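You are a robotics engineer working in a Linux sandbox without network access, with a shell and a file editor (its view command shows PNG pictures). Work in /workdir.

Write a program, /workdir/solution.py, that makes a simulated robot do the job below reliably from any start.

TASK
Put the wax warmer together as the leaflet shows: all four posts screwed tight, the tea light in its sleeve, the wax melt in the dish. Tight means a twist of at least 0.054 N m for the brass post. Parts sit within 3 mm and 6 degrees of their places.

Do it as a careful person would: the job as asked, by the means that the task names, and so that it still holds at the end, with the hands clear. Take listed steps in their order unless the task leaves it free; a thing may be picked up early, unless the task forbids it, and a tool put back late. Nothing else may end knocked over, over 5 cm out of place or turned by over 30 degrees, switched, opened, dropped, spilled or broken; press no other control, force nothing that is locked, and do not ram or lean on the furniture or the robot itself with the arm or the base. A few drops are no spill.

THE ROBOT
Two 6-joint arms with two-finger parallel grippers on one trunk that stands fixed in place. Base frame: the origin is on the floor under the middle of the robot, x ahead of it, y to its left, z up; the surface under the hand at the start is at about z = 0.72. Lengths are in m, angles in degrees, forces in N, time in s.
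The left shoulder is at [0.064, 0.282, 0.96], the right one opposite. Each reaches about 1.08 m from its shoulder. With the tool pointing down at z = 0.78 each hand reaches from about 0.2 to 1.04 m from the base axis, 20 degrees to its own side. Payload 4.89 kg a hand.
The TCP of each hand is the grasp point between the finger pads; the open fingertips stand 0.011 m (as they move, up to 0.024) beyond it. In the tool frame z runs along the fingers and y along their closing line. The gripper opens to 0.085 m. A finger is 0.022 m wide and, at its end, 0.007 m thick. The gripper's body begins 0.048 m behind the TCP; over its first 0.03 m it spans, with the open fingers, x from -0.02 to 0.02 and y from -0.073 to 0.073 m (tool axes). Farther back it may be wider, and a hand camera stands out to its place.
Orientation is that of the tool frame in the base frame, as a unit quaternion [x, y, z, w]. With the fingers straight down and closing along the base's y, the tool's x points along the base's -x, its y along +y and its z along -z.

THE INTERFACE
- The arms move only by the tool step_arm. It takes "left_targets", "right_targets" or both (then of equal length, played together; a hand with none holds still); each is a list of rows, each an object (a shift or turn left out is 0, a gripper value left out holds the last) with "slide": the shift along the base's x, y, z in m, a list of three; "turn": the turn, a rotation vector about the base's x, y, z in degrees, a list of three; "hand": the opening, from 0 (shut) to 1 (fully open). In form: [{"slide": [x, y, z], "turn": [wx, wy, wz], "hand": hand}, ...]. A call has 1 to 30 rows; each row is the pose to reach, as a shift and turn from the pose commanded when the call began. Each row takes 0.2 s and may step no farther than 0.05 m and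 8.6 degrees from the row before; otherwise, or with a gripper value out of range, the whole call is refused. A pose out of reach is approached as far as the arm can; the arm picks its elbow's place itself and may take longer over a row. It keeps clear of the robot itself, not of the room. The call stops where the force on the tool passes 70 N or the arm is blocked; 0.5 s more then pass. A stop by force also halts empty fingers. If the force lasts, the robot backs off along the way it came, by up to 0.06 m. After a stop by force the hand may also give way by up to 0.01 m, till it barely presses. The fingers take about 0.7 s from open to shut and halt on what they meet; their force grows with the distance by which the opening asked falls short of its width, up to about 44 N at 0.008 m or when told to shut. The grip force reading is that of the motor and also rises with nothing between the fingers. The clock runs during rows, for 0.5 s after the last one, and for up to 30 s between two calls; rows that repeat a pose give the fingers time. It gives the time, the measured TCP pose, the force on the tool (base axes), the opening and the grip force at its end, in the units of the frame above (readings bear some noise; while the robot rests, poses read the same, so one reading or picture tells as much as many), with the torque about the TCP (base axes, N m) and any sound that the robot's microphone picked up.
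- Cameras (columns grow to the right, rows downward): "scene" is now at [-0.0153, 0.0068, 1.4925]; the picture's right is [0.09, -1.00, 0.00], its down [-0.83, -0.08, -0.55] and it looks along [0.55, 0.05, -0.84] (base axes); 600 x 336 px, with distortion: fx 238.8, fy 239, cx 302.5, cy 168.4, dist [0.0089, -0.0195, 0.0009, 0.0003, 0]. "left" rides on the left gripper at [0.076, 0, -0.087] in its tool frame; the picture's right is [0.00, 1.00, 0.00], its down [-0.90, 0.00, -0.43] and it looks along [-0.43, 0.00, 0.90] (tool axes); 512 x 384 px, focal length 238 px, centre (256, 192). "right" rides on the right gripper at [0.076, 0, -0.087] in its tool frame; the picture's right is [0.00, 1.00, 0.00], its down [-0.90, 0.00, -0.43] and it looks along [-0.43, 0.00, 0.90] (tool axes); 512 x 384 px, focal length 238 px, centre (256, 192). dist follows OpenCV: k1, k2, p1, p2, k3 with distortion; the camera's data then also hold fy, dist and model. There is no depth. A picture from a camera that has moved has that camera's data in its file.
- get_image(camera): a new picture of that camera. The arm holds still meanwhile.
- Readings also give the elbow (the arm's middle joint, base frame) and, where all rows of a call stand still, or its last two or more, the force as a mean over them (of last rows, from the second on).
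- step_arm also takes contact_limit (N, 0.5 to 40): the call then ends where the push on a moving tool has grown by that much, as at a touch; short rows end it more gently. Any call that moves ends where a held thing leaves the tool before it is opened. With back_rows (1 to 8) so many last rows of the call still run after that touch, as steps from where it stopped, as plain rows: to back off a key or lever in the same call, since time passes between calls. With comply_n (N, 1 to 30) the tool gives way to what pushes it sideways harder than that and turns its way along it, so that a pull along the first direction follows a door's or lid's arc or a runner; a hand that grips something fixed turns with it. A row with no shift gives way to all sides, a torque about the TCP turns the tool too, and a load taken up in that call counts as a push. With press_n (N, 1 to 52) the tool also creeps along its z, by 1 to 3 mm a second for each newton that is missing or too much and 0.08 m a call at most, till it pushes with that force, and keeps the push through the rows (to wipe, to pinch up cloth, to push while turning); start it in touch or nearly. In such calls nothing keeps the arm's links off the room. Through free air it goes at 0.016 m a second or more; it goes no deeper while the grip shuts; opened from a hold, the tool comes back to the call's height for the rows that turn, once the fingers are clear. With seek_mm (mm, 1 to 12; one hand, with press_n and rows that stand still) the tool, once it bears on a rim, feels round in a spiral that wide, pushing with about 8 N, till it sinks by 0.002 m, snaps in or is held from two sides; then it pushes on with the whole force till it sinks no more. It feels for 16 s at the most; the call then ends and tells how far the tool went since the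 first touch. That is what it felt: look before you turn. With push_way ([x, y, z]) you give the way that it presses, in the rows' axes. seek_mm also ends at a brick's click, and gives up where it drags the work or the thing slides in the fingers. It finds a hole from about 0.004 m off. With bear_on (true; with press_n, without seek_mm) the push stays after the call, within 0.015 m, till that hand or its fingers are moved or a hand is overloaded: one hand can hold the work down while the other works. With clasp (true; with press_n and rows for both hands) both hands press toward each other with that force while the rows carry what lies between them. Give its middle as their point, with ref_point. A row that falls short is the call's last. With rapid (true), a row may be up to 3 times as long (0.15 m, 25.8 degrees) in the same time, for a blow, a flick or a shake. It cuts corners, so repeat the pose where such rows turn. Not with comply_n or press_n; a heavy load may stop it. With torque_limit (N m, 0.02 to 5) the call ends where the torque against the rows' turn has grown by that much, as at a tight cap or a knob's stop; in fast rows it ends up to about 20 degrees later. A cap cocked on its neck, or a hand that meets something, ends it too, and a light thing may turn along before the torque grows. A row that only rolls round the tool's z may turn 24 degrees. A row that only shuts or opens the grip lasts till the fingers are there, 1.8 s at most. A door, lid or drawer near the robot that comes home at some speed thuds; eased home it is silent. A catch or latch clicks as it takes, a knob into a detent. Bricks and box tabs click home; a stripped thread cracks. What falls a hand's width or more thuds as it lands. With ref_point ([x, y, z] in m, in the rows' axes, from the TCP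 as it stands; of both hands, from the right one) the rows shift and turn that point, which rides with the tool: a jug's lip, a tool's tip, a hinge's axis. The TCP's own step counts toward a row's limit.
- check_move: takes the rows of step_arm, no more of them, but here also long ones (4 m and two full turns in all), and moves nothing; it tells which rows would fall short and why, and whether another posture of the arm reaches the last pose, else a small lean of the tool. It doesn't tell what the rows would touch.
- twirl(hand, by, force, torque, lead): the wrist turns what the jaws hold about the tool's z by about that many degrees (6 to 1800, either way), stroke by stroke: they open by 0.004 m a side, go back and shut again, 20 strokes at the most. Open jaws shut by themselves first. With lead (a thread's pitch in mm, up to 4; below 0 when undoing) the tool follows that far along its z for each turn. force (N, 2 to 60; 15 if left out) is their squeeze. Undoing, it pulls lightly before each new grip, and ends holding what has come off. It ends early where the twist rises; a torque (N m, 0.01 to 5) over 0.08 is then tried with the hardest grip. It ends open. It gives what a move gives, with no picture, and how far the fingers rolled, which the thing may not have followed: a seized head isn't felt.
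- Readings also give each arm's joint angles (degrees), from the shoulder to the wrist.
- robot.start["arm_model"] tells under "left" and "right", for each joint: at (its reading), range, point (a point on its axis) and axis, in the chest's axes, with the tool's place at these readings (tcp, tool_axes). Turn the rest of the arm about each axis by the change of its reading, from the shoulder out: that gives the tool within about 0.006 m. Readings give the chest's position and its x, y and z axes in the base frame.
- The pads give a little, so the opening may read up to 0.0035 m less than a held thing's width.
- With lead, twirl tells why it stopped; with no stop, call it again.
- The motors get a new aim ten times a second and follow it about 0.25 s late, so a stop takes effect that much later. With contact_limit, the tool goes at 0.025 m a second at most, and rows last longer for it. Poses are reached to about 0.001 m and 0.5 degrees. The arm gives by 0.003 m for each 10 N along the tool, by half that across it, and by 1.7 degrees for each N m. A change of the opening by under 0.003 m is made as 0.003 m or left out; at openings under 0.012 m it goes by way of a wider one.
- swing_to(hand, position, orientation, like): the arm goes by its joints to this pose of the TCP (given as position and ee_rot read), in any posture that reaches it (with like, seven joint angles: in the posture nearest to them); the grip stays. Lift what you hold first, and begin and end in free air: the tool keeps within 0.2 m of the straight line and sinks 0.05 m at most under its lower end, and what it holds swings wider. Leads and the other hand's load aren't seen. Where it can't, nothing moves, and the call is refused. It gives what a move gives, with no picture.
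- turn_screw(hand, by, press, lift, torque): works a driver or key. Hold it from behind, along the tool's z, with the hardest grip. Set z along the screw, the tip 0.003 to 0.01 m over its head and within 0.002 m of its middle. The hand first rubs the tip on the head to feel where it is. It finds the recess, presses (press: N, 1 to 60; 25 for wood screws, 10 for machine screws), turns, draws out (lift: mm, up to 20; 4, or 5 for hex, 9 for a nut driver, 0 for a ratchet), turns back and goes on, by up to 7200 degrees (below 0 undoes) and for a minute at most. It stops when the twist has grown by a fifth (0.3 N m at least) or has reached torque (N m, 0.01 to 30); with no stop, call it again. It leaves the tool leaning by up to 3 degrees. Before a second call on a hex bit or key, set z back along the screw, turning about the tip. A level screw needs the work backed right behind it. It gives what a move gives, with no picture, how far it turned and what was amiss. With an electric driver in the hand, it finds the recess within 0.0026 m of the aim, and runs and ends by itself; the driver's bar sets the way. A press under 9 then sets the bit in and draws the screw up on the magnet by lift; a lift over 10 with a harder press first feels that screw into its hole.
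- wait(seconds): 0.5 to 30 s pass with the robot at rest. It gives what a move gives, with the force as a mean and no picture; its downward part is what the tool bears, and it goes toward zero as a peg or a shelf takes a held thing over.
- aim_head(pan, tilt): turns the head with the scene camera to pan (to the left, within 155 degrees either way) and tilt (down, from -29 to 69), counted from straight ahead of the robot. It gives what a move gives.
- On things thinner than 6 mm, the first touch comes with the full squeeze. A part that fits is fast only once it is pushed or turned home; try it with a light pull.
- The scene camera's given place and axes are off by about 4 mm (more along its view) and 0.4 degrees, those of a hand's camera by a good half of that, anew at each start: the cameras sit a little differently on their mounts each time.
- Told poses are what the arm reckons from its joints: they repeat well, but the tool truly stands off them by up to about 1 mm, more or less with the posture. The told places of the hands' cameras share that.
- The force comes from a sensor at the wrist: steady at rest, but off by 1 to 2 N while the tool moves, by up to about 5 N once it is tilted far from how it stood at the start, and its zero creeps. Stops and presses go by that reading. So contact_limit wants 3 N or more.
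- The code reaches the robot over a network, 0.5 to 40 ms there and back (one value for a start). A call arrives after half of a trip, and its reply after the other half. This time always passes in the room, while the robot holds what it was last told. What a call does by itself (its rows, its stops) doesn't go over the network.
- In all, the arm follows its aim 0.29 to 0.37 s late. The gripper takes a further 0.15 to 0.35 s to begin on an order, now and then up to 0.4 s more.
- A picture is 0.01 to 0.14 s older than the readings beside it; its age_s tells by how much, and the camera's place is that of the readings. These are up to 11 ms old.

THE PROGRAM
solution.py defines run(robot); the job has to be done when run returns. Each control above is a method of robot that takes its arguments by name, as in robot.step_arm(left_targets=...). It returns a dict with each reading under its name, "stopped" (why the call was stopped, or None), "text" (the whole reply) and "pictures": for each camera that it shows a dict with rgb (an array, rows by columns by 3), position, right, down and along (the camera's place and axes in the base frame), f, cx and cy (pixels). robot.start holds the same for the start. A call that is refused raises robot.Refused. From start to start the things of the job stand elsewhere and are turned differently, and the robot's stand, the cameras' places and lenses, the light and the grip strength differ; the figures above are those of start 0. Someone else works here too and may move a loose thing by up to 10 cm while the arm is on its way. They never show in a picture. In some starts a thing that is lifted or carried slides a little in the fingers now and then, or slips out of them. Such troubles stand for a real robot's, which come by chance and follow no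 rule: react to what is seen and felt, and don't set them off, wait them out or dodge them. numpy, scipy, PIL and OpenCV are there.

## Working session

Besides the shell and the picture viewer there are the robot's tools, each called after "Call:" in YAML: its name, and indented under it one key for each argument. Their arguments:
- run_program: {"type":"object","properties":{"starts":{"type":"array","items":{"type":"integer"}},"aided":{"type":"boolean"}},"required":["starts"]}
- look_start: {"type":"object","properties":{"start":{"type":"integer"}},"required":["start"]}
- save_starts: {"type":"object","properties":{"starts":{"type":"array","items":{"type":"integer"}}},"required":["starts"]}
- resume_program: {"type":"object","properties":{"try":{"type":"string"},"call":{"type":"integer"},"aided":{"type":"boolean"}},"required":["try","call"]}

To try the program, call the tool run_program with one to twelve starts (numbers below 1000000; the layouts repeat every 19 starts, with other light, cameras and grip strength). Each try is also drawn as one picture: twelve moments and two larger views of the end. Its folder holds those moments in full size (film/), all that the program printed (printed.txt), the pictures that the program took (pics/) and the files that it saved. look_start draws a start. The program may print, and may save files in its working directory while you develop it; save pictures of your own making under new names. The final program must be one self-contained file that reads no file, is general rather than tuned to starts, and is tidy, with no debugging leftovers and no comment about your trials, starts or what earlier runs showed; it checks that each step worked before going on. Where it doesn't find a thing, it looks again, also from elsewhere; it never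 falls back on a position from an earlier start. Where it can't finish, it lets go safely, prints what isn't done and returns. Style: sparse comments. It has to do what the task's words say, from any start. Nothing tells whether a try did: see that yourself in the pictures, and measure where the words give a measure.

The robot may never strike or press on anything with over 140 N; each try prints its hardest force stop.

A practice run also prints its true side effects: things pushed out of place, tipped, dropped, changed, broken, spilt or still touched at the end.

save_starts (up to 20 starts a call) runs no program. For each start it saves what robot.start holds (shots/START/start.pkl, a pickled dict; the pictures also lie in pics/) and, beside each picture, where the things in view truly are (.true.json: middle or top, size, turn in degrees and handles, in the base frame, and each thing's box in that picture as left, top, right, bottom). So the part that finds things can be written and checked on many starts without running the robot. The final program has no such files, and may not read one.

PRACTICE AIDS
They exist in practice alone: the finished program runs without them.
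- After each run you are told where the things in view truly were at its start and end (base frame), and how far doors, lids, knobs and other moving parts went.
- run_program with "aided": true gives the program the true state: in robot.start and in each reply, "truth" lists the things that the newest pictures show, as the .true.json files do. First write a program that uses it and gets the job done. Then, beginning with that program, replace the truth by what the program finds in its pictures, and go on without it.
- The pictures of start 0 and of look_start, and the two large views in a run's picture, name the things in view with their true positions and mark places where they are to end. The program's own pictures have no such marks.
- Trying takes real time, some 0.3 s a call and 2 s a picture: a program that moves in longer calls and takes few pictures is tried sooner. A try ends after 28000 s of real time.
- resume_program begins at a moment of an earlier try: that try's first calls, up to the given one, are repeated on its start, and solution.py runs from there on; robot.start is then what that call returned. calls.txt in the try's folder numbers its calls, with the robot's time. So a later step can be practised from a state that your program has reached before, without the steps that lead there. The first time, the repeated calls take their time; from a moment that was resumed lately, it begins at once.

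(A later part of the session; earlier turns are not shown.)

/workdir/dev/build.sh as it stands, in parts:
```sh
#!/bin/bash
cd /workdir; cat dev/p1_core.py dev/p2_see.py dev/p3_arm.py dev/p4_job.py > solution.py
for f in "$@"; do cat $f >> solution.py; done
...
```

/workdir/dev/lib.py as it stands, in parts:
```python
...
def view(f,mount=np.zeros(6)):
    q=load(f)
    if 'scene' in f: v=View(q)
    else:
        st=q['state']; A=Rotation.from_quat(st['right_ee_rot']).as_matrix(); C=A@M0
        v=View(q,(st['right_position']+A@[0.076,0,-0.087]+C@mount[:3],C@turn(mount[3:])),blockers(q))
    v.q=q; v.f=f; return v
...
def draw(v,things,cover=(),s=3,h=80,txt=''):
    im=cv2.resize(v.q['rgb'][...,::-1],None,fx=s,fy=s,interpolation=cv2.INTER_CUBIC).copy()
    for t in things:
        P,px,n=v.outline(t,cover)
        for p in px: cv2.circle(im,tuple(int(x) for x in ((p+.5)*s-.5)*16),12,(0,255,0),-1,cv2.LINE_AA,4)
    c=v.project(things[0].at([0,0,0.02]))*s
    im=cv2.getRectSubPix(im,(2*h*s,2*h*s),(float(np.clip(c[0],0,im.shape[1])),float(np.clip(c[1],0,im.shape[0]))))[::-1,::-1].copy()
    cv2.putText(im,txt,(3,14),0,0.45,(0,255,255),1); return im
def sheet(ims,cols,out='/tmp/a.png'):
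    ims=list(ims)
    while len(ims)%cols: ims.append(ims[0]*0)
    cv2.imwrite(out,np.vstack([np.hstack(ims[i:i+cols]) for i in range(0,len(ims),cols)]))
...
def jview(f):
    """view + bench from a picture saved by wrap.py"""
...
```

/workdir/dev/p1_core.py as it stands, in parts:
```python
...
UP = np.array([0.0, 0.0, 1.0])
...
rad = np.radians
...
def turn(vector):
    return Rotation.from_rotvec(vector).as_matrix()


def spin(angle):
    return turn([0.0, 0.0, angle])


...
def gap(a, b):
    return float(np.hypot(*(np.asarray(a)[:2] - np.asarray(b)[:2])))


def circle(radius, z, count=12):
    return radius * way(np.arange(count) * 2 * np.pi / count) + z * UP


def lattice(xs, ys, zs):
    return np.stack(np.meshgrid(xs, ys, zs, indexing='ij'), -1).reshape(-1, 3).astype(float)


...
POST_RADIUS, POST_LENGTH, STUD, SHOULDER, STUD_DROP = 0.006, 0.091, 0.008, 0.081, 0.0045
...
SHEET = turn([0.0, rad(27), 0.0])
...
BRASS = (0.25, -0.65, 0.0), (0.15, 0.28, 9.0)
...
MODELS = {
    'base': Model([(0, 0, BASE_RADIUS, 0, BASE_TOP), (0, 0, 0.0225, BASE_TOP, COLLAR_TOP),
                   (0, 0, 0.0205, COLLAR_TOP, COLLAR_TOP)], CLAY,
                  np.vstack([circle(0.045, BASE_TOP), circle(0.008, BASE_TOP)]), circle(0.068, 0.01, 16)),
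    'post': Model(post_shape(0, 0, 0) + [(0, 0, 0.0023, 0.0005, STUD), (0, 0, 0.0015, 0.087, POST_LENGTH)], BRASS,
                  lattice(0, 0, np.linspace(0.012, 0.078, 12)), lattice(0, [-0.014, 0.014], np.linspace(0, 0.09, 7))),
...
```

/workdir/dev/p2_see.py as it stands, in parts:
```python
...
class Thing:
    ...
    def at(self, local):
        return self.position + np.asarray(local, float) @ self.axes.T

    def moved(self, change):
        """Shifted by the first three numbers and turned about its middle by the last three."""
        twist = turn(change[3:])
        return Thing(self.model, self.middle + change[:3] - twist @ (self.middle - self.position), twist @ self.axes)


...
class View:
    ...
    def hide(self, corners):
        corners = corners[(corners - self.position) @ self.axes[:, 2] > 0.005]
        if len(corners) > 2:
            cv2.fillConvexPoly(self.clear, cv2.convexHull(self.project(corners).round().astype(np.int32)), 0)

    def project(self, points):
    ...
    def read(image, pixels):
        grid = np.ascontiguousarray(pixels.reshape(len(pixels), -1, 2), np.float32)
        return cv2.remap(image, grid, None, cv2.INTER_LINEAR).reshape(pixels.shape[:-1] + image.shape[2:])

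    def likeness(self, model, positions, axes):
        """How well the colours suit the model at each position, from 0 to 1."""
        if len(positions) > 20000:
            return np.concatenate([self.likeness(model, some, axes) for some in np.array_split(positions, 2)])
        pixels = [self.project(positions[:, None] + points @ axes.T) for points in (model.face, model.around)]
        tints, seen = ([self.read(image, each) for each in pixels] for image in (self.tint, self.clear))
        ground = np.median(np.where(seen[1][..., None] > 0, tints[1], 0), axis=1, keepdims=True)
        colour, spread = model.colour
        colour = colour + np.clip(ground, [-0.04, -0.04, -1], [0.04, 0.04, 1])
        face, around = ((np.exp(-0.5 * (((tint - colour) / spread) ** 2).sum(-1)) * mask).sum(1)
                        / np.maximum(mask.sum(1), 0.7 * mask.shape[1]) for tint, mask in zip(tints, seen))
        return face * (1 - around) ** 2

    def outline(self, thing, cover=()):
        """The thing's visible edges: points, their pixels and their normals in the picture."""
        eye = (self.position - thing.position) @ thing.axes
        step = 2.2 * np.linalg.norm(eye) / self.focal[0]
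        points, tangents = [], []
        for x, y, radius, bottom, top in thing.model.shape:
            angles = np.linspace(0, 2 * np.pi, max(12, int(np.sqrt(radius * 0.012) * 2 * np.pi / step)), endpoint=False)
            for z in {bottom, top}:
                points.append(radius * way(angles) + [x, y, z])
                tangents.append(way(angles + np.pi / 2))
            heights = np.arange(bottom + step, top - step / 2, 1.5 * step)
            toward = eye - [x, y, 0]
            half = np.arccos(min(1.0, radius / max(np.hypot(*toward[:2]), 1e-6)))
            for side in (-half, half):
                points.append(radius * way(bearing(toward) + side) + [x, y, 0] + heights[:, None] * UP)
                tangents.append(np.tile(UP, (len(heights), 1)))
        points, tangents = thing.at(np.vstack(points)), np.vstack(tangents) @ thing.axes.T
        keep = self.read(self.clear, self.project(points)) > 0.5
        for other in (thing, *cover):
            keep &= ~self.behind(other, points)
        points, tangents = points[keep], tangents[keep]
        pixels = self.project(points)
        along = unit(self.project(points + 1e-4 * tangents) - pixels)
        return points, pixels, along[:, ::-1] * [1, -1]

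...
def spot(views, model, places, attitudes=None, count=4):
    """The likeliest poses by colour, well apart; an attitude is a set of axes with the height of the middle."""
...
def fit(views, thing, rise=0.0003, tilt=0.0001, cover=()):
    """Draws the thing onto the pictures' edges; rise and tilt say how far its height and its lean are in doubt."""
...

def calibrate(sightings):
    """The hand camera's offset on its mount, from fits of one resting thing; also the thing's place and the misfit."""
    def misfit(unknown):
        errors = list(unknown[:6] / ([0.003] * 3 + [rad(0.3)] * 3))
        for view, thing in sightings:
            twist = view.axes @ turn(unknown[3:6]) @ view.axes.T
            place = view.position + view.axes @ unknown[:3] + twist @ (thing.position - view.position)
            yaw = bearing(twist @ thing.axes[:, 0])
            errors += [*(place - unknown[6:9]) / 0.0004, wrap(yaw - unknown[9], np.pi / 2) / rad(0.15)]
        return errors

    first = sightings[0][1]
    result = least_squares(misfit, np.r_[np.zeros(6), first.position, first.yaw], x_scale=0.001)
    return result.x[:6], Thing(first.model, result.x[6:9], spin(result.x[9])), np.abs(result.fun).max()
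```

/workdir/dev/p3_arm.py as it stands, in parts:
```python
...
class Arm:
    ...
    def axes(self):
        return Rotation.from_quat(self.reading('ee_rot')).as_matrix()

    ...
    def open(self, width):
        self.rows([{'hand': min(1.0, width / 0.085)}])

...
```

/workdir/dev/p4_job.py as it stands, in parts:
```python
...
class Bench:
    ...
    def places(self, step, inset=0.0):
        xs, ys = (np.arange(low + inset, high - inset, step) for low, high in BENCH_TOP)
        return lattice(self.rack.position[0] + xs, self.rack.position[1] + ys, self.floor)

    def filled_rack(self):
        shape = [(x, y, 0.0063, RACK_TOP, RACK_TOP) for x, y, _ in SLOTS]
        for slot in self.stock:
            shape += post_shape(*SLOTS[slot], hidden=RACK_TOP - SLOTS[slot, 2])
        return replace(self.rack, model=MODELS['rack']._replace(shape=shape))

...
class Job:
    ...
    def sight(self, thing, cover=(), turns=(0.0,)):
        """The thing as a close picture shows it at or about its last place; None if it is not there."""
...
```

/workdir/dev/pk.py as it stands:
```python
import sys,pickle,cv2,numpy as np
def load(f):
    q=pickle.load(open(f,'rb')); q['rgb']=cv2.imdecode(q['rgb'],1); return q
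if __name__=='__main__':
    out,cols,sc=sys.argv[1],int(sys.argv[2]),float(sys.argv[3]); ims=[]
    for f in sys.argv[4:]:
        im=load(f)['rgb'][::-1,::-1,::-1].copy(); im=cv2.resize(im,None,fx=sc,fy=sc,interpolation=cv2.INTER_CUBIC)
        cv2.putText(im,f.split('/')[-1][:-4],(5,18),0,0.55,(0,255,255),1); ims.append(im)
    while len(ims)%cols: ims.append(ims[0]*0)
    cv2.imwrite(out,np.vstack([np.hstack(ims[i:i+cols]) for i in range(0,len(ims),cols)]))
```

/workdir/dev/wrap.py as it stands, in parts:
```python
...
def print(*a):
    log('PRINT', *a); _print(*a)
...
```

Call:
run_program:
  starts: [20,46,3,7]
  aided: true

```text
start 20: the program ran to its end; ended at 200 s after 115 calls; force stops 0; side effects: none; picture: runs/019_start20/film.png
truly, at the start (base frame, m): warmer base middle [0.42, -0.085, 0.733], turned -175.0 degrees; tea light middle [0.561, 0.176, 0.728], turned -86.0 degrees; amber glass sleeve middle [0.485, 0.036, 0.743], turned -173.0 degrees; top ring middle [0.566, -0.082, 0.727], turned -180.0 degrees; melt dish middle [0.53, -0.289, 0.732], turned 72.0 degrees; wax melt middle [0.473, 0.122, 0.73], turned -96.0 degrees; brass post middle [0.64, 0.337, 0.769], turned -90.0 degrees; brass post middle [0.64, 0.289, 0.769], turned -90.0 degrees; brass post middle [0.64, 0.241, 0.769], turned -90.0 degrees; brass post middle [0.64, 0.193, 0.769], turned -90.0 degrees; lid middle [0.58, 0.703, 0.929], turned -90.0 degrees; pigment jar middle [0.58, 0.703, 0.884], turned -90.0 degrees; brown apron middle [0.33, 0.729, 0.74], its own corners [[0.311, 0.961, 0.435], [0.323, 0.495, 0.435], [0.349, 0.479, 0.494], [0.346, 0.985, 0.491]], 7% lying open; lid middle [0.58, 0.833, 0.929], turned -90.0 degrees; pigment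 jar middle [0.58, 0.833, 0.884], turned -90.0 degrees; address label middle [0.618, -0.415, 0.795], turned -90.0 degrees
truly, at the end (base frame, m): warmer base middle [0.42, -0.085, 0.733], turned -175.0 degrees; tea light middle [0.561, 0.176, 0.728], turned -86.0 degrees; amber glass sleeve middle [0.484, 0.042, 0.743], turned -172.0 degrees; top ring middle [0.566, -0.082, 0.727], turned 180.0 degrees; melt dish middle [0.53, -0.289, 0.732], turned 72.0 degrees; wax melt middle [0.473, 0.122, 0.73], turned -96.0 degrees; brass post middle [0.491, -0.047, 0.734], turned -90.0 degrees; brass post middle [0.504, 0.119, 0.726], turned -174.0 degrees; brass post middle [0.566, -0.004, 0.726], turned -109.0 degrees; brass post middle [0.652, 0.1, 0.726], turned 100.0 degrees; wax melt box middle [0.425, -0.335, 0.736], turned -88.0 degrees; wax warmer leaflet middle [0.791, 0.108, 0.848], turned -89.0 degrees; cedar candle tin middle [0.51, -0.41, 0.741], turned -90.0 degrees; address label middle [0.618, -0.415, 0.795], turned -90.0 degrees; label feeder middle [0.656, -0.415, 0.757], turned -90.0 degrees; tea light box middle [0.41, -0.47, 0.738], turned -88.0 degrees

start 46: the program ran to its end; ended at 187 s after 108 calls; force stops 0; side effects: none; picture: runs/019_start46/film.png
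truly, at the start (base frame, m): warmer base middle [0.519, -0.181, 0.733], turned 149.0 degrees; tea light middle [0.5, 0.337, 0.728], turned -146.0 degrees; amber glass sleeve middle [0.677, -0.04, 0.743], turned -55.0 degrees; top ring middle [0.672, -0.185, 0.727], turned -91.0 degrees; melt dish middle [0.557, 0.067, 0.732], turned 94.0 degrees; wax melt middle [0.598, -0.072, 0.73], turned 91.0 degrees; brass post middle [0.69, 0.337, 0.769], turned -90.0 degrees; brass post middle [0.69, 0.289, 0.769], turned -90.0 degrees; brass post middle [0.69, 0.241, 0.769], turned -90.0 degrees; brass post middle [0.69, 0.193, 0.769], turned -90.0 degrees; address label middle [0.668, -0.415, 0.795], turned -90.0 degrees; label feeder middle [0.706, -0.415, 0.757], turned -90.0 degrees; brown apron middle [0.38, 0.729, 0.74], its own corners [[0.361, 0.961, 0.435], [0.374, 0.495, 0.435], [0.399, 0.479, 0.494], [0.396, 0.985, 0.491]], 7% lying open; cedar candle tin middle [0.56, -0.41, 0.741], turned -90.0 degrees; wax melt box middle [0.475, -0.335, 0.736], turned -88.0 degrees; lid middle [0.63, 0.703, 0.929], turned -90.0 degrees
truly, at the end (base frame, m): warmer base middle [0.519, -0.181, 0.733], turned 149.0 degrees; tea light middle [0.5, 0.337, 0.728], turned -146.0 degrees; amber glass sleeve middle [0.677, -0.04, 0.743], turned -55.0 degrees; top ring middle [0.672, -0.185, 0.727], turned -91.0 degrees; melt dish middle [0.557, 0.067, 0.732], turned 94.0 degrees; wax melt middle [0.615, -0.085, 0.73], turned 99.0 degrees; brass post middle [0.519, -0.295, 0.726], turned -109.0 degrees; brass post middle [0.501, -0.035, 0.726], turned -16.0 degrees; brass post middle [0.631, 0.021, 0.726], turned -170.0 degrees; brass post middle [0.656, 0.12, 0.765], turned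 -89.0 degrees; wax melt box middle [0.475, -0.335, 0.736], turned -88.0 degrees; cedar candle tin middle [0.56, -0.41, 0.741], turned -90.0 degrees; tea light box middle [0.46, -0.47, 0.738], turned -88.0 degrees; fig candle tin middle [0.56, -0.5, 0.741], turned -90.0 degrees; label feeder middle [0.706, -0.415, 0.757], turned -90.0 degrees; small carton left bottom flap middle [0.485, -0.635, 0.727], turned to 0.0 degrees (shut 90.0, open 0.0)
truly, parts that move: small carton left bottom flap turns from 90 (shut) to 0 (open) degrees: 0 at the start, 0 to 0 on the way, 0 at the end

start 3: the program ran to its end; ended at 207 s after 122 calls; force stops 0; side effects: none; picture: runs/019_start3/film.png
truly, at the start (base frame, m): warmer base middle [0.475, 0.048, 0.733], turned 87.0 degrees; tea light middle [0.588, 0.142, 0.728], turned 49.0 degrees; amber glass sleeve middle [0.749, 0.313, 0.743], turned -121.0 degrees; top ring middle [0.516, -0.155, 0.727], turned 19.0 degrees; melt dish middle [0.598, 0.039, 0.732], turned 49.0 degrees; wax melt middle [0.367, -0.155, 0.73], turned 6.0 degrees; brass post middle [0.64, 0.287, 0.769], turned -90.0 degrees; brass post middle [0.64, 0.239, 0.769], turned -90.0 degrees; brass post middle [0.64, 0.191, 0.769], turned -90.0 degrees; brass post middle [0.64, 0.143, 0.769], turned -90.0 degrees; wax warmer leaflet middle [0.797, 0.015, 0.848], turned -91.0 degrees; wax melt box middle [0.425, -0.385, 0.736], turned -88.0 degrees; address label middle [0.618, -0.465, 0.795], turned -90.0 degrees; cedar candle tin middle [0.51, -0.46, 0.741], turned -90.0 degrees; lid middle [0.58, 0.653, 0.929], turned -90.0 degrees; label feeder middle [0.656, -0.465, 0.757], turned -90.0 degrees
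truly, at the end (base frame, m): warmer base middle [0.475, 0.048, 0.733], turned 87.0 degrees; tea light middle [0.579, 0.097, 0.728], turned 80.0 degrees; amber glass sleeve middle [0.749, 0.313, 0.743], turned -121.0 degrees; top ring middle [0.516, -0.155, 0.727], turned 19.0 degrees; melt dish middle [0.598, 0.039, 0.732], turned 49.0 degrees; wax melt middle [0.367, -0.155, 0.73], turned 6.0 degrees; brass post middle [0.554, 0.035, 0.726], turned 10.0 degrees; brass post middle [0.556, 0.086, 0.726], turned -163.0 degrees; brass post middle [0.598, 0.129, 0.741], turned -45.0 degrees; brass post middle [0.55, 0.172, 0.726], turned -144.0 degrees; wax warmer leaflet middle [0.797, 0.015, 0.848], turned -91.0 degrees

start 7: the program ran to its end; ended at 189 s after 114 calls; force stops 0; side effects: none; picture: runs/019_start7/film.png
truly, at the start (base frame, m): warmer base middle [0.563, 0.121, 0.733], turned -28.0 degrees; tea light middle [0.609, 0.265, 0.728], turned 42.0 degrees; amber glass sleeve middle [0.689, 0.177, 0.743], turned 117.0 degrees; top ring middle [0.703, -0.058, 0.727], turned -77.0 degrees; melt dish middle [0.585, -0.163, 0.732], turned -48.0 degrees; wax melt middle [0.682, -0.157, 0.73], turned 77.0 degrees; brass post middle [0.79, 0.287, 0.769], turned -90.0 degrees; brass post middle [0.79, 0.239, 0.769], turned -90.0 degrees; brass post middle [0.79, 0.191, 0.769], turned -90.0 degrees; brass post middle [0.79, 0.143, 0.769], turned -90.0 degrees; lid middle [0.73, 0.653, 0.929], turned -90.0 degrees; pigment jar middle [0.73, 0.653, 0.884], turned -90.0 degrees; wax melt box middle [0.575, -0.385, 0.736], turned -88.0 degrees; brown apron middle [0.48, 0.679, 0.74], its own corners [[0.461, 0.911, 0.435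], [0.474, 0.445, 0.435], [0.499, 0.429, 0.494], [0.496, 0.936, 0.491]], 7% lying open
truly, at the end (base frame, m): warmer base middle [0.563, 0.121, 0.733], turned -28.0 degrees; tea light middle [0.612, 0.276, 0.728], turned 37.0 degrees; amber glass sleeve middle [0.687, 0.182, 0.743], turned 115.0 degrees; top ring middle [0.703, -0.058, 0.727], turned -77.0 degrees; wax melt middle [0.682, -0.157, 0.73], turned 77.0 degrees; brass post middle [0.63, 0.188, 0.726], turned -127.0 degrees; brass post middle [0.591, 0.19, 0.726], turned 27.0 degrees; brass post middle [0.72, 0.169, 0.765], turned -90.0 degrees; brass post middle [0.732, 0.077, 0.726], turned 101.0 degrees; wax warmer leaflet middle [0.936, -0.066, 0.848], turned -93.0 degrees
```

```bash
cd /workdir; grep -h "STRAYS\|trouble\|Trace" runs/019_*/log.txt | cut -c1-330; ls runs/019_start20/*.pkl | xargs -n1 basename | tr '\n' ' '; python3 dev/pk.py /tmp/a.png 3 1.0 runs/019_start20/00[7-9]*.pkl runs/019_start20/01[0-2]*.pkl
```

```text
  67.7 STRAYS []
 100.6 STRAYS [{'name': 'brass post', 'centre': [0.561, -0.019, 0.726], 'size': [0.012, 0.012, 0.091], 'yaw': -109.0, 'tilt': 90, 'foot_top_z': [0.718, 0.734]}, {'name': 'brass post', 'centre': [0.652, 0.1, 0.726], 'size': [0.012, 0.012, 0.091], 'yaw': 100.0, 'tilt': 90, 'foot_top_z': [0.719, 0.734]}]
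 143.4 STRAYS [{'name': 'brass post', 'centre': [0.504, 0.119, 0.726], 'size': [0.012, 0.012, 0.091], 'yaw': -174.0, 'tilt': 90, 'foot_top_z': [0.719, 0.733]}, {'name': 'brass post', 'centre': [0.652, 0.1, 0.726], 'size': [0.012, 0.012, 0.091], 'yaw': 100.0, 'tilt': 90, 'foot_top_z': [0.719, 0.734]}]
 186.5 STRAYS [{'name': 'brass post', 'centre': [0.491, -0.047, 0.734], 'size': [0.012, 0.012, 0.091], 'yaw': -90.0, 'tilt': 77, 'foot_top_z': [0.716, 0.752]}, {'name': 'brass post', 'centre': [0.566, -0.004, 0.726], 'size': [0.012, 0.012, 0.091], 'yaw': -109.0, 'tilt': 90, 'foot_top_z': [0.719, 0.733]}, {'name': 'brass post', '
  61.3 STRAYS [{'name': 'brass post', 'centre': [0.554, 0.173, 0.726], 'size': [0.012, 0.012, 0.091], 'yaw': 37.0, 'tilt': 90, 'foot_top_z': [0.718, 0.734]}]
 105.3 STRAYS [{'name': 'brass post', 'centre': [0.598, 0.129, 0.741], 'size': [0.012, 0.012, 0.091], 'yaw': -45.0, 'tilt': 65, 'foot_top_z': [0.714, 0.768]}, {'name': 'brass post', 'centre': [0.55, 0.172, 0.726], 'size': [0.012, 0.012, 0.091], 'yaw': -144.0, 'tilt': 90, 'foot_top_z': [0.72, 0.732]}]
 149.9 STRAYS [{'name': 'brass post', 'centre': [0.55, 0.172, 0.726], 'size': [0.012, 0.012, 0.091], 'yaw': -144.0, 'tilt': 90, 'foot_top_z': [0.72, 0.732]}]
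 195.4 STRAYS [{'name': 'brass post', 'centre': [0.554, 0.035, 0.726], 'size': [0.012, 0.012, 0.091], 'yaw': 10.0, 'tilt': 90, 'foot_top_z': [0.719, 0.733]}, {'name': 'brass post', 'centre': [0.556, 0.086, 0.726], 'size': [0.012, 0.012, 0.091], 'yaw': -163.0, 'tilt': 90, 'foot_top_z': [0.718, 0.734]}]
  63.8 STRAYS []
  97.0 STRAYS []
 130.9 STRAYS [{'name': 'brass post', 'centre': [0.631, 0.021, 0.726], 'size': [0.012, 0.012, 0.091], 'yaw': -170.0, 'tilt': 90, 'foot_top_z': [0.72, 0.732]}]
 176.2 STRAYS [{'name': 'brass post', 'centre': [0.519, -0.295, 0.726], 'size': [0.012, 0.012, 0.091], 'yaw': -109.0, 'tilt': 90, 'foot_top_z': [0.719, 0.734]}, {'name': 'brass post', 'centre': [0.501, -0.035, 0.726], 'size': [0.012, 0.012, 0.091], 'yaw': -16.0, 'tilt': 90, 'foot_top_z': [0.718, 0.734]}]
  64.7 STRAYS [{'name': 'brass post', 'centre': [0.732, 0.077, 0.726], 'size': [0.012, 0.012, 0.091], 'yaw': 101.0, 'tilt': 90, 'foot_top_z': [0.718, 0.734]}]
  64.7 trouble a place is out of reach
 100.8 STRAYS []
 133.3 STRAYS [{'name': 'brass post', 'centre': [0.591, 0.19, 0.726], 'size': [0.012, 0.012, 0.091], 'yaw': 27.0, 'tilt': 90, 'foot_top_z': [0.718, 0.734]}]
 179.7 STRAYS [{'name': 'brass post', 'centre': [0.63, 0.188, 0.726], 'size': [0.012, 0.012, 0.091], 'yaw': -127.0, 'tilt': 90, 'foot_top_z': [0.72, 0.733]}]
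 179.7 trouble a place is out of reach
000__run_find_rack.pkl 001_calibrate_overviews.pkl 002__run_calibrate.pkl 003__run_calibrate.pkl 004__run_calibrate.pkl 005__run_calibrate.pkl 006_pick_sight_slot.pkl 007_run__run_overviews.pkl 008_run__run_overviews.pkl 009_run__run_overviews.pkl 010_pick_sight_slot.pkl 011_run__run_overviews.pkl 012_run__run_overviews.pkl 013_run__run_overviews.pkl 014_<module>_run__run.pkl 015_<module>_run__run.pkl 016_<module>_run__run.pkl 017_pick_sight_slot.pkl 018_run__run_overviews.pkl 019_run__run_overviews.pkl 020_run__run_overviews.pkl 021_<module>_run__run.pkl 022_<module>_run__run.pkl 023_<module>_run__run.pkl 024_pick_sight_slot.pkl 025_run__run_overviews.pkl 026_run__run_overviews.pkl 027_run__run_overviews.pkl 028_<module>_run__run.pkl 029_<module>_run__run.pkl 030_<module>_run__run.pkl 
```

View /tmp/a.png

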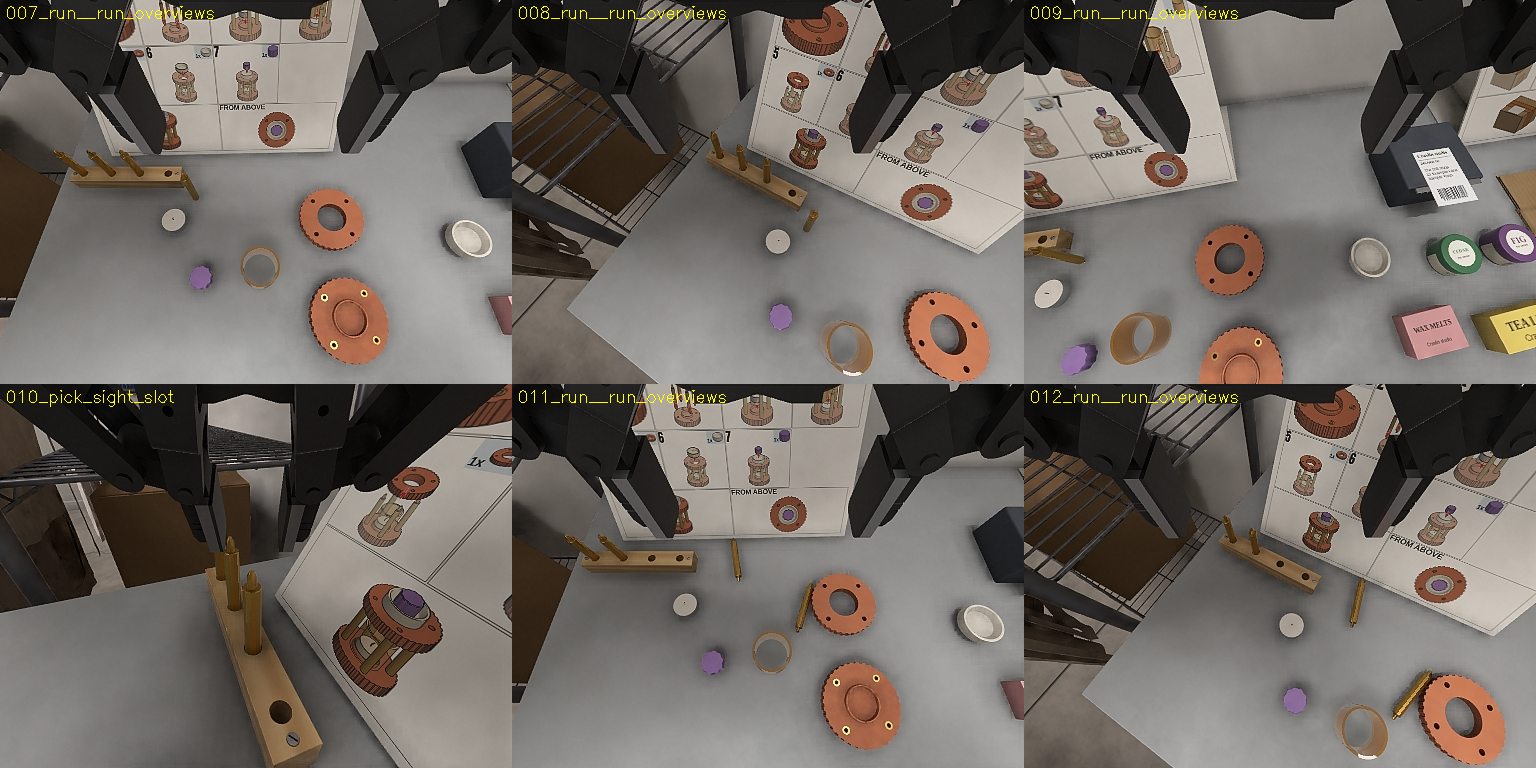

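```bash
cd /workdir; cat > /tmp/v1.py <<'E'
exec(open('/workdir/dev/lib.py').read())
ims=[]
for R,idx in (('019_start20',(14,15,16,21,22,23)),('019_start3',(10,11,12,17,18,19))):
    for i in idx:
        f=glob.glob(f'runs/{R}/{i:03d}_*.pkl')[0]; v,b=jview(f)
        ps=[t for t in v.q['truth'] if t['name']=='brass post' and t['centre'][2]<0.765]
        t=min(ps,key=lambda t:gap(t['centre'],v.q['state']['right_position']))
        c=v.project(np.array(t['centre']))
        im=cv2.getRectSubPix(v.q['rgb'][...,::-1].copy(),(128,128),(float(c[0]),float(c[1])))
        ims.append(cv2.resize(im,None,fx=2.5,fy=2.5,interpolation=cv2.INTER_CUBIC))
sheet(ims,4)
E
python3 /tmp/v1.py
```

```text
(no output)
```

View /tmp/a.png

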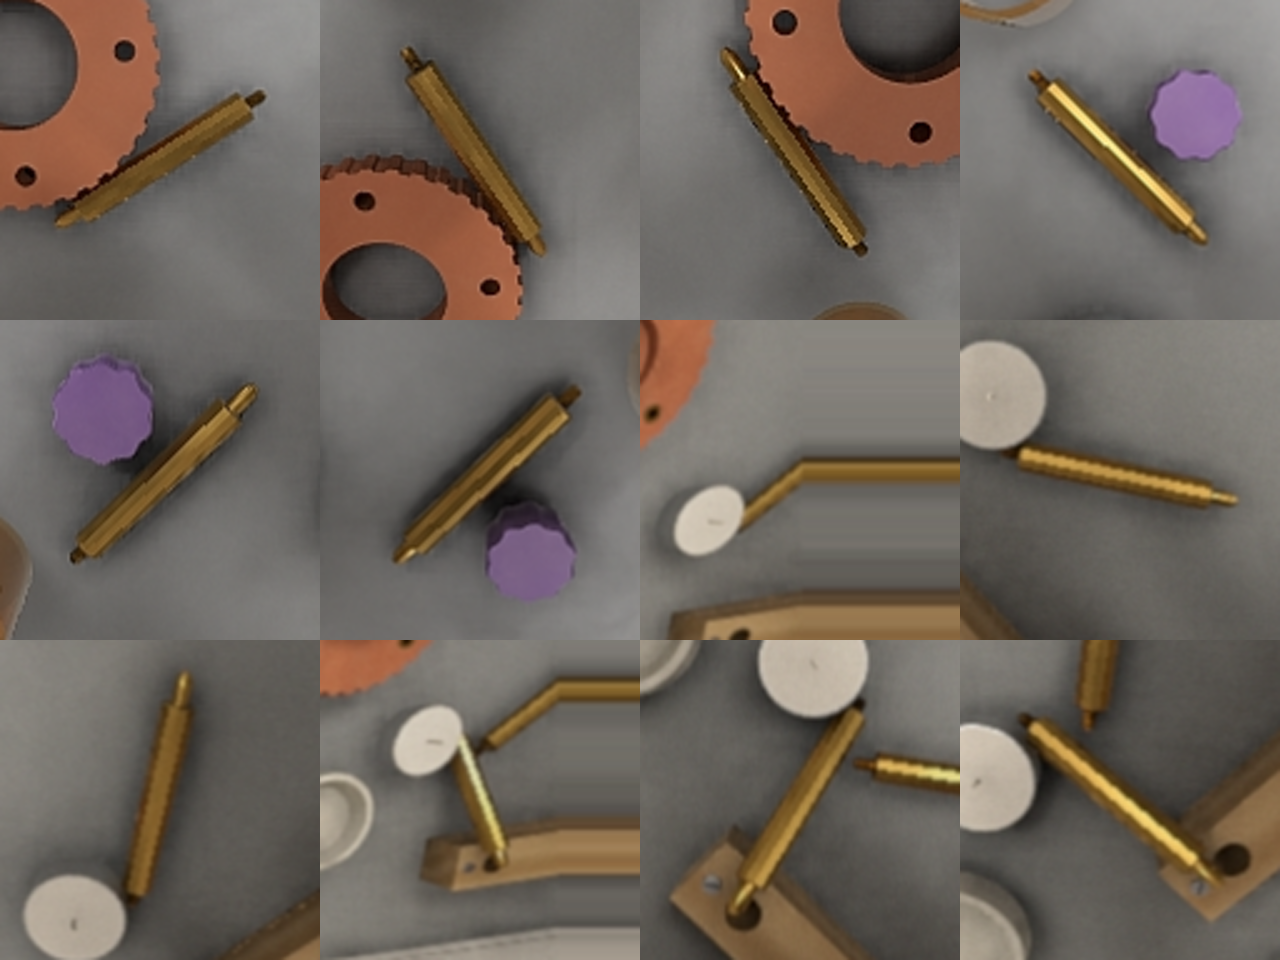

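```bash
cd /workdir; python3 - <<'E'
import re
p='dev/p2_see.py'; s=open(p).read()
s=s.replace('''    def likeness(self, model, positions, axes):
        """How well the colours suit the model at each position, from 0 to 1."""
        if len(positions) > 20000:
''','''    def likeness(self, model, positions, axes):
        """How well the colours suit the model at each position, from 0 to 1."""
        if len(positions) > 20000:
''')
s=s.replace('''    def outline(self, thing, cover=()):''','''    def glimpse(self, colour, points):
        """How well each single point shows the colour; not a number where it is out of sight."""
        pixels = self.project(points)
        match = np.exp(-0.5 * (((self.read(self.tint, pixels) - colour[0]) / colour[1]) ** 2).sum(-1))
        return np.where(self.read(self.clear, pixels) > 0.5, match, np.nan)

    def outline(self, thing, cover=()):''')
s=s.replace('''def calibrate(sightings):''','''def spot_post(views, places):
    """Likely poses of a post that lies, leans or stands anywhere over these places."""
    layers = places + np.arange(0.006, 0.08, 0.004)[:, None, None] * UP
    matches = np.array([view.glimpse(BRASS, layers.swapaxes(0, 1)).T for view in views])
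    seen = np.isfinite(matches).sum(0)
    scores = np.nansum(matches, axis=0) / np.maximum(seen, 2) - 0.5 * np.nanmax(np.nan_to_num(1 - matches), axis=0)
    middles = layers.reshape(-1, 3)[np.argsort(-scores, axis=None)[:600]]
    attitudes = [(spin(heading) @ turn([0, lean, 0]), 0.0) for lean in rad(np.arange(0, 91, 10.0))
                 for heading in np.linspace(0, 2 * np.pi, 4 + int(30 * np.sin(lean)), endpoint=False)]
    return spot(views, MODELS['post'], middles, attitudes, count=3)


def fit_post(views, guess, cover=()):
    """Fits a post in any attitude; of its two ends the darker one is the threaded stud."""
    fits = [fit(views, guess.moved([*shift * guess.axes[:, 2], 0, 0, 0]), 0.005, 0.2, cover)
            for shift in (-0.008, -0.004, 0.0, 0.004, 0.008)]
    post = max(fits, key=lambda thing: thing.support)
    ends = post.at([lattice([0], [-0.0008, 0.0008], [z - 0.001, z + 0.001]) for z in (STUD - 0.004, SHOULDER + 0.004)])
    shades = np.mean([view.read(view.tint, view.project(ends))[..., 2].mean(1) for view in views], axis=0)
    flipped = fit(views, post.moved([*-0.001 * post.axes[:, 2], *np.pi * post.axes[:, 1]]), 0.005, 0.2, cover)
    post.dbg = flipped.dbg = (shades[1] - shades[0], post.support - flipped.support)
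    return post if shades[1] - shades[0] + 3 * (post.support - flipped.support) > 0 else flipped


def calibrate(sightings):''')
open(p,'w').write(s)
E
cat > /tmp/v2.py <<'E'
exec(open('/workdir/dev/lib.py').read())
import time
ims=[]
for R in sorted(glob.glob('runs/019_*')):
    fs=sorted(glob.glob(R+'/*.pkl'))
    i=6
    while i<len(fs):
        if 'overviews' not in fs[i]: i+=1; continue
        vs=[jview(f) for f in fs[i:i+3]]; b=vs[0][1]; vs=[v for v,_ in vs]; i+=3
        cl=[]
        while i<len(fs) and 'module' in fs[i]: cl.append(jview(fs[i])[0]); i+=1
        T={tuple(t['centre']):t for v in vs for t in v.q['truth'] if t['name']=='brass post' and t['centre'][2]<0.767}
        for v in vs+cl:
            v.hide(b.leaflet.at(lattice(0, [-0.21, 0.21], [0.02, 0.3]) @ SHEET.T))
        for v in vs:
            for x,y,r,lo,hi in b.filled_rack().model.shape:
                if hi>lo: v.hide(b.rack.at(np.vstack([circle(r+0.002,z) for z in (lo,hi+0.003)])+[x,y,0]))
        t0=time.time(); G=spot_post(vs,b.places(0.004)); t1=time.time()
        print(R[-2:],i,'truth',[(c,T[c]['tilt']) for c in T],'%.1fs'%(t1-t0))
        for g in G:
            p=fit_post(vs,g); c=p.at([0,0,0.0455]); tc=min(T,key=lambda k:np.linalg.norm(c-k))
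            s='   col %.2f sup %.2f err %s tilt %.0f/%.0f dbg %.2f %.2f'%(g.support,p.support,np.round((c-tc)*1000,0),np.degrees(np.arccos(p.axes[2,2])),T[tc]['tilt'],*p.dbg)
            if cl and gap(c,cl[0].q['state']['right_position'])<0.02:
                q=fit_post(cl,p); c=q.at([0,0,0.0455])
                s+=' | close sup %.2f err %s tilt %.1f same %d dbg %.2f %.2f'%(q.support,np.round((c-tc)*1000,1),np.degrees(np.arccos(q.axes[2,2])),q.axes[:,2]@p.axes[:,2]>0,*q.dbg)
                im=draw(cl[-1],[q],s=2,h=70); 
                ims.append(im)
            print(s)
sheet(ims,5)
E
python3 /tmp/v2.py
```

```text
20 10 truth [((0.604, 0.146, 0.765), 0)] 1.8s
   col 0.67 sup 0.43 err [-2. -1. 18.] tilt 8/0 dbg 0.46 -0.03
   col 0.65 sup 0.43 err [ -1.  -1. -11.] tilt 171/0 dbg 0.06 -0.02
   col 0.50 sup 0.45 err [ 22.  53. -29.] tilt 129/0 dbg 0.04 -0.06
20 17 truth [((0.561, -0.019, 0.726), 90), ((0.652, 0.1, 0.726), 90)] 1.8s
   col 0.95 sup 0.77 err [ 0. -1. -1.] tilt 90/90 dbg 0.08 -0.03
   col 0.84 sup 0.45 err [ 6. -2. -6.] tilt 94/90 dbg -0.08 -0.04 | close sup 0.41 err [ 3.7 -1.7 -2.1] tilt 83.7 same 0 dbg -0.21 0.06
   col 0.70 sup 0.40 err [29.  4.  0.] tilt 81/90 dbg 0.78 0.02
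20 24 truth [((0.504, 0.119, 0.726), 90), ((0.561, -0.019, 0.726), 90), ((0.652, 0.1, 0.726), 90)] 1.8s
   col 0.95 sup 0.78 err [-1. -1.  1.] tilt 90/90 dbg 0.06 0.03
   col 0.90 sup 0.48 err [  4. -18. -12.] tilt 158/90 dbg -0.25 -0.11 | close sup 0.29 err [  3.9 -14.6 -20. ] tilt 157.0 same 1 dbg 0.17 0.03
   col 0.87 sup 0.40 err [-0. 21. -2.] tilt 161/90 dbg 0.01 -0.04
20 31 truth [((0.491, -0.047, 0.734), 77), ((0.504, 0.119, 0.726), 90), ((0.566, -0.004, 0.726), 90), ((0.652, 0.1, 0.726), 90)] 1.7s
   col 0.95 sup 0.76 err [-1. -1.  1.] tilt 90/90 dbg 0.03 0.03
   col 0.91 sup 0.50 err [ 5. -2. -1.] tilt 102/90 dbg 0.12 -0.04
   col 0.88 sup 0.45 err [-0. 14. -1.] tilt 139/90 dbg -0.03 -0.03
t3 14 truth [((0.554, 0.173, 0.726), 90)] 1.9s
   col 0.85 sup 0.27 err [ 1.  3. -7.] tilt 118/90 dbg -0.32 0.05 | close sup 0.23 err [-0.8 10.  -9.4] tilt 118.0 same 1 dbg 0.45 0.01
   col 0.42 sup 0.33 err [-21.  22.   2.] tilt 151/90 dbg -0.12 -0.02
   col 0.40 sup 0.26 err [-110.  -96.    7.] tilt 10/90 dbg 0.17 -0.03
t3 21 truth [((0.598, 0.129, 0.741), 65), ((0.55, 0.172, 0.726), 90)] 1.8s
   col 0.88 sup 0.34 err [  3. -13.   7.] tilt 118/90 dbg -0.34 -0.00
   col 0.72 sup 0.43 err [ 7. -1.  1.] tilt 111/65 dbg -0.12 -0.03 | close sup 0.39 err [ 2.9 -0.1 -1.2] tilt 109.7 same 1 dbg 0.67 0.03
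   col 0.50 sup 0.28 err [-26.  -8.   5.] tilt 131/65 dbg -0.03 -0.02
t3 28 truth [((0.547, 0.132, 0.765), 0), ((0.598, 0.129, 0.741), 65), ((0.55, 0.172, 0.726), 90)] 1.7s
   col 0.71 sup 0.36 err [-2.  4. -5.] tilt 112/90 dbg -0.20 0.00 | close sup 0.29 err [ 0.2  0.7 -5.3] tilt 111.3 same 1 dbg 0.43 0.03
   col 0.70 sup 0.36 err [-2. -2. -4.] tilt 113/65 dbg -0.26 0.05
   col 0.51 sup 0.32 err [  7.  14. -23.] tilt 120/0 dbg -0.26 0.01
t3 35 truth [((0.554, 0.035, 0.726), 90), ((0.556, 0.086, 0.726), 90), ((0.598, 0.129, 0.741), 65), ((0.55, 0.172, 0.726), 90)] 1.7s
   col 0.91 sup 0.49 err [-7. 18.  0.] tilt 141/90 dbg -0.24 -0.04
   col 0.87 sup 0.31 err [  4. -11.   2.] tilt 119/90 dbg -0.34 0.03
   col 0.87 sup 0.33 err [  2. -14.  -6.] tilt 151/90 dbg -0.21 0.01 | close sup 0.35 err [  2.8  -9.5 -12.2] tilt 150.8 same 1 dbg 0.11 0.01
46 10 truth [((0.656, 0.12, 0.765), 0)] 1.7s
   col 0.77 sup 0.67 err [-1.  0.  1.] tilt 177/0 dbg 0.20 -0.21
   col 0.67 sup 0.40 err [  1.   1. -18.] tilt 172/0 dbg -0.14 -0.04
   col 0.44 sup 0.22 err [  19. -162.   29.] tilt 36/0 dbg 0.11 -0.03
46 14 truth [((0.622, 0.074, 0.765), 0), ((0.656, 0.12, 0.765), 0)] 1.8s
   col 0.76 sup 0.57 err [-2.  0. -1.] tilt 175/0 dbg 0.17 -0.10
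   col 0.67 sup 0.77 err [-0.  0. -2.] tilt 179/0 dbg -0.02 -0.21
   col 0.58 sup 0.35 err [  2.   1. -38.] tilt 173/0 dbg -0.54 -0.06
46 21 truth [((0.583, -0.006, 0.765), 0), ((0.631, 0.021, 0.726), 90), ((0.656, 0.12, 0.765), 0)] 1.8s
   col 0.81 sup 0.46 err [ -6. -14.  19.] tilt 52/90 dbg -0.04 0.05 | close sup 0.25 err [-8.5 -8.7 24.6] tilt 50.7 same 1 dbg 0.12 -0.01
   col 0.76 sup 0.69 err [-1.  0. -1.] tilt 178/0 dbg 0.20 -0.23
   col 0.72 sup 0.82 err [-0. -0. -3.] tilt 180/0 dbg 0.01 -0.09
46 28 truth [((0.519, -0.295, 0.726), 90), ((0.501, -0.035, 0.726), 90), ((0.631, 0.021, 0.726), 90), ((0.656, 0.12, 0.765), 0)] 1.7s
   col 0.76 sup 0.46 err [-2.  0. -2.] tilt 7/0 dbg 0.22 -0.06
   col 0.74 sup 0.42 err [ -5. -13.  15.] tilt 51/90 dbg -0.04 0.05
   col 0.67 sup 0.28 err [ 9. 39.  2.] tilt 161/90 dbg 0.03 -0.04
t7 12 truth [((0.732, 0.077, 0.726), 90)] 1.7s
   col 0.94 sup 0.59 err [-2. -1.  1.] tilt 87/90 dbg -0.50 -0.01 | close sup 0.61 err [ 0.7 -0.5 -1.3] tilt 89.3 same 1 dbg 0.77 -0.05
   col 0.42 sup 0.36 err [65. 89. 19.] tilt 55/90 dbg 0.22 -0.05
   col 0.40 sup 0.40 err [57. 71. 35.] tilt 128/90 dbg 0.06 -0.05
t7 16 truth [((0.72, 0.169, 0.765), 0), ((0.732, 0.077, 0.726), 90)] 1.7s
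   col 0.95 sup 0.62 err [-2. -2.  1.] tilt 87/90 dbg -0.44 0.02
   col 0.57 sup 0.45 err [4. 7. 6.] tilt 159/0 dbg -0.06 0.01
   col 0.46 sup 0.43 err [  5.   8. -17.] tilt 1/0 dbg 0.36 0.00
t7 23 truth [((0.591, 0.19, 0.726), 90), ((0.72, 0.169, 0.765), 0), ((0.732, 0.077, 0.726), 90)] 1.9s
   col 0.95 sup 0.55 err [-3. -2.  2.] tilt 89/90 dbg -0.39 0.03
   col 0.62 sup 0.30 err [-15.  19.  -4.] tilt 152/90 dbg -0.08 -0.07
   col 0.57 sup 0.51 err [2. 5. 5.] tilt 164/0 dbg -0.11 -0.12
t7 29 truth [((0.63, 0.188, 0.726), 90), ((0.591, 0.19, 0.726), 90), ((0.72, 0.169, 0.765), 0), ((0.732, 0.077, 0.726), 90)] 1.9s
   col 0.95 sup 0.59 err [-1. -1.  0.] tilt 87/90 dbg 0.31 -0.02
   col 0.58 sup 0.41 err [-14.  12.  -6.] tilt 140/90 dbg 0.10 -0.05 | close sup 0.26 err [-17.3  16.3 -14.2] tilt 140.5 same 1 dbg 0.20 0.01
   col 0.57 sup 0.32 err [-11.  22.  -4.] tilt 151/90 dbg -0.13 0.00
```

```bash
cd /workdir; cat > /tmp/v3.py <<'E'
exec(open('/workdir/dev/lib.py').read())
ims=[]; S=[]
for R,idx in (('019_start20',(14,22,29)),('019_start3',(11,18,33)),('019_start46',(19,26)),('019_start7',(10,21,27))):
    for i in idx:
        f=glob.glob(f'runs/{R}/{i:03d}_*.pkl')[0]; v,b=jview(f)
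        ps=[t for t in v.q['truth'] if t['name']=='brass post' and t['centre'][2]<0.765]
        if not ps: continue
        t=min(ps,key=lambda t:gap(t['centre'],v.q['state']['right_position']))
        c=v.project(np.array(t['centre']))
        m=np.exp(-0.5*(((v.tint-BRASS[0])/BRASS[1])**2).sum(-1))
        for I in (v.q['rgb'][...,::-1].copy(),np.dstack([(m*255).astype(np.uint8)]*3)):
            im=cv2.getRectSubPix(I,(160,160),(float(c[0]),float(c[1])))
            ims.append(cv2.resize(im,None,fx=1.4,fy=1.4,interpolation=cv2.INTER_CUBIC))
        print(R,i,np.round(v.read(v.tint,c[None]+np.array([[0,0],[2,0],[0,2],[-2,0],[0,-2]])),2).tolist())
sheet(ims,6)
E
python3 /tmp/v3.py
```

```text
019_start20 14 [[0.2800000011920929, -0.7400000095367432, -0.6700000166893005], [0.2800000011920929, -0.75, -0.7400000095367432], [0.2800000011920929, -0.7400000095367432, -0.7200000286102295], [0.2800000011920929, -0.6899999976158142, -0.5799999833106995], [0.2800000011920929, -0.6499999761581421, -0.5299999713897705]]
019_start20 22 [[0.27000001072883606, -0.7300000190734863, -0.49000000953674316], [0.2800000011920929, -0.699999988079071, -0.4000000059604645], [0.27000001072883606, -0.6800000071525574, -0.4000000059604645], [0.25, -0.6299999952316284, -0.4699999988079071], [0.25, -0.6299999952316284, -0.4300000071525574]]
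019_start20 29 [[0.11999999731779099, -0.46000000834465027, 0.17000000178813934], [0.30000001192092896, -1.090000033378601, -1.0099999904632568], [0.15000000596046448, -0.5299999713897705, 0.23000000417232513], [0.18000000715255737, -0.5699999928474426, 0.14000000059604645], [0.27000001072883606, -0.949999988079071, -0.75]]
019_start3 11 [[0.23999999463558197, -0.6700000166893005, -0.33000001311302185], [0.23000000417232513, -0.699999988079071, -0.3100000023841858], [0.2800000011920929, -0.699999988079071, -0.7300000190734863], [0.27000001072883606, -0.7900000214576721, -0.5299999713897705], [0.20999999344348907, -0.6000000238418579, -0.03999999910593033]]
019_start3 18 [[0.27000001072883606, -0.7699999809265137, -0.5299999713897705], [0.23000000417232513, -0.6600000262260437, -0.25999999046325684], [0.23999999463558197, -0.6899999976158142, -0.33000001311302185], [0.27000001072883606, -0.7400000095367432, -0.5899999737739563], [0.27000001072883606, -0.7300000190734863, -0.5699999928474426]]
019_start3 33 [[0.27000001072883606, -0.6899999976158142, -0.5199999809265137], [0.27000001072883606, -0.6600000262260437, -0.5400000214576721], [0.2800000011920929, -0.699999988079071, -0.550000011920929], [0.27000001072883606, -0.7099999785423279, -0.5600000023841858], [0.2800000011920929, -0.699999988079071, -0.5400000214576721]]
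019_start46 19 [[0.20999999344348907, -0.6200000047683716, 0.009999999776482582], [0.2800000011920929, -0.800000011920929, -0.36000001430511475], [0.23999999463558197, -0.6700000166893005, -0.15000000596046448], [0.20000000298023224, -0.5600000023841858, 0.05000000074505806], [0.20000000298023224, -0.5899999737739563, 0.09000000357627869]]
019_start46 26 [[0.25, -0.6899999976158142, -0.3199999928474426], [0.2800000011920929, -0.7599999904632568, -0.5299999713897705], [0.23000000417232513, -0.6399999856948853, -0.20000000298023224], [0.23000000417232513, -0.6499999761581421, -0.1599999964237213], [0.28999999165534973, -0.7799999713897705, -0.550000011920929]]
019_start7 10 [[0.27000001072883606, -0.7099999785423279, -0.6899999976158142], [0.28999999165534973, -0.7599999904632568, -0.8500000238418579], [0.25999999046325684, -0.6700000166893005, -0.5299999713897705], [0.25999999046325684, -0.6399999856948853, -0.47999998927116394], [0.28999999165534973, -0.7900000214576721, -0.9300000071525574]]
019_start7 21 [[0.20999999344348907, -0.6200000047683716, 0.019999999552965164], [0.25999999046325684, -0.7300000190734863, -0.33000001311302185], [0.2199999988079071, -0.6600000262260437, -0.10000000149011612], [0.20999999344348907, -0.5799999833106995, 0.019999999552965164], [0.20999999344348907, -0.6000000238418579, 0.05000000074505806]]
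019_start7 27 [[0.2800000011920929, -0.7099999785423279, -0.5299999713897705], [0.25999999046325684, -0.6499999761581421, -0.41999998688697815], [0.2800000011920929, -0.7099999785423279, -0.5199999809265137], [0.27000001072883606, -0.699999988079071, -0.5899999737739563], [0.2800000011920929, -0.7099999785423279, -0.5400000214576721]]
```

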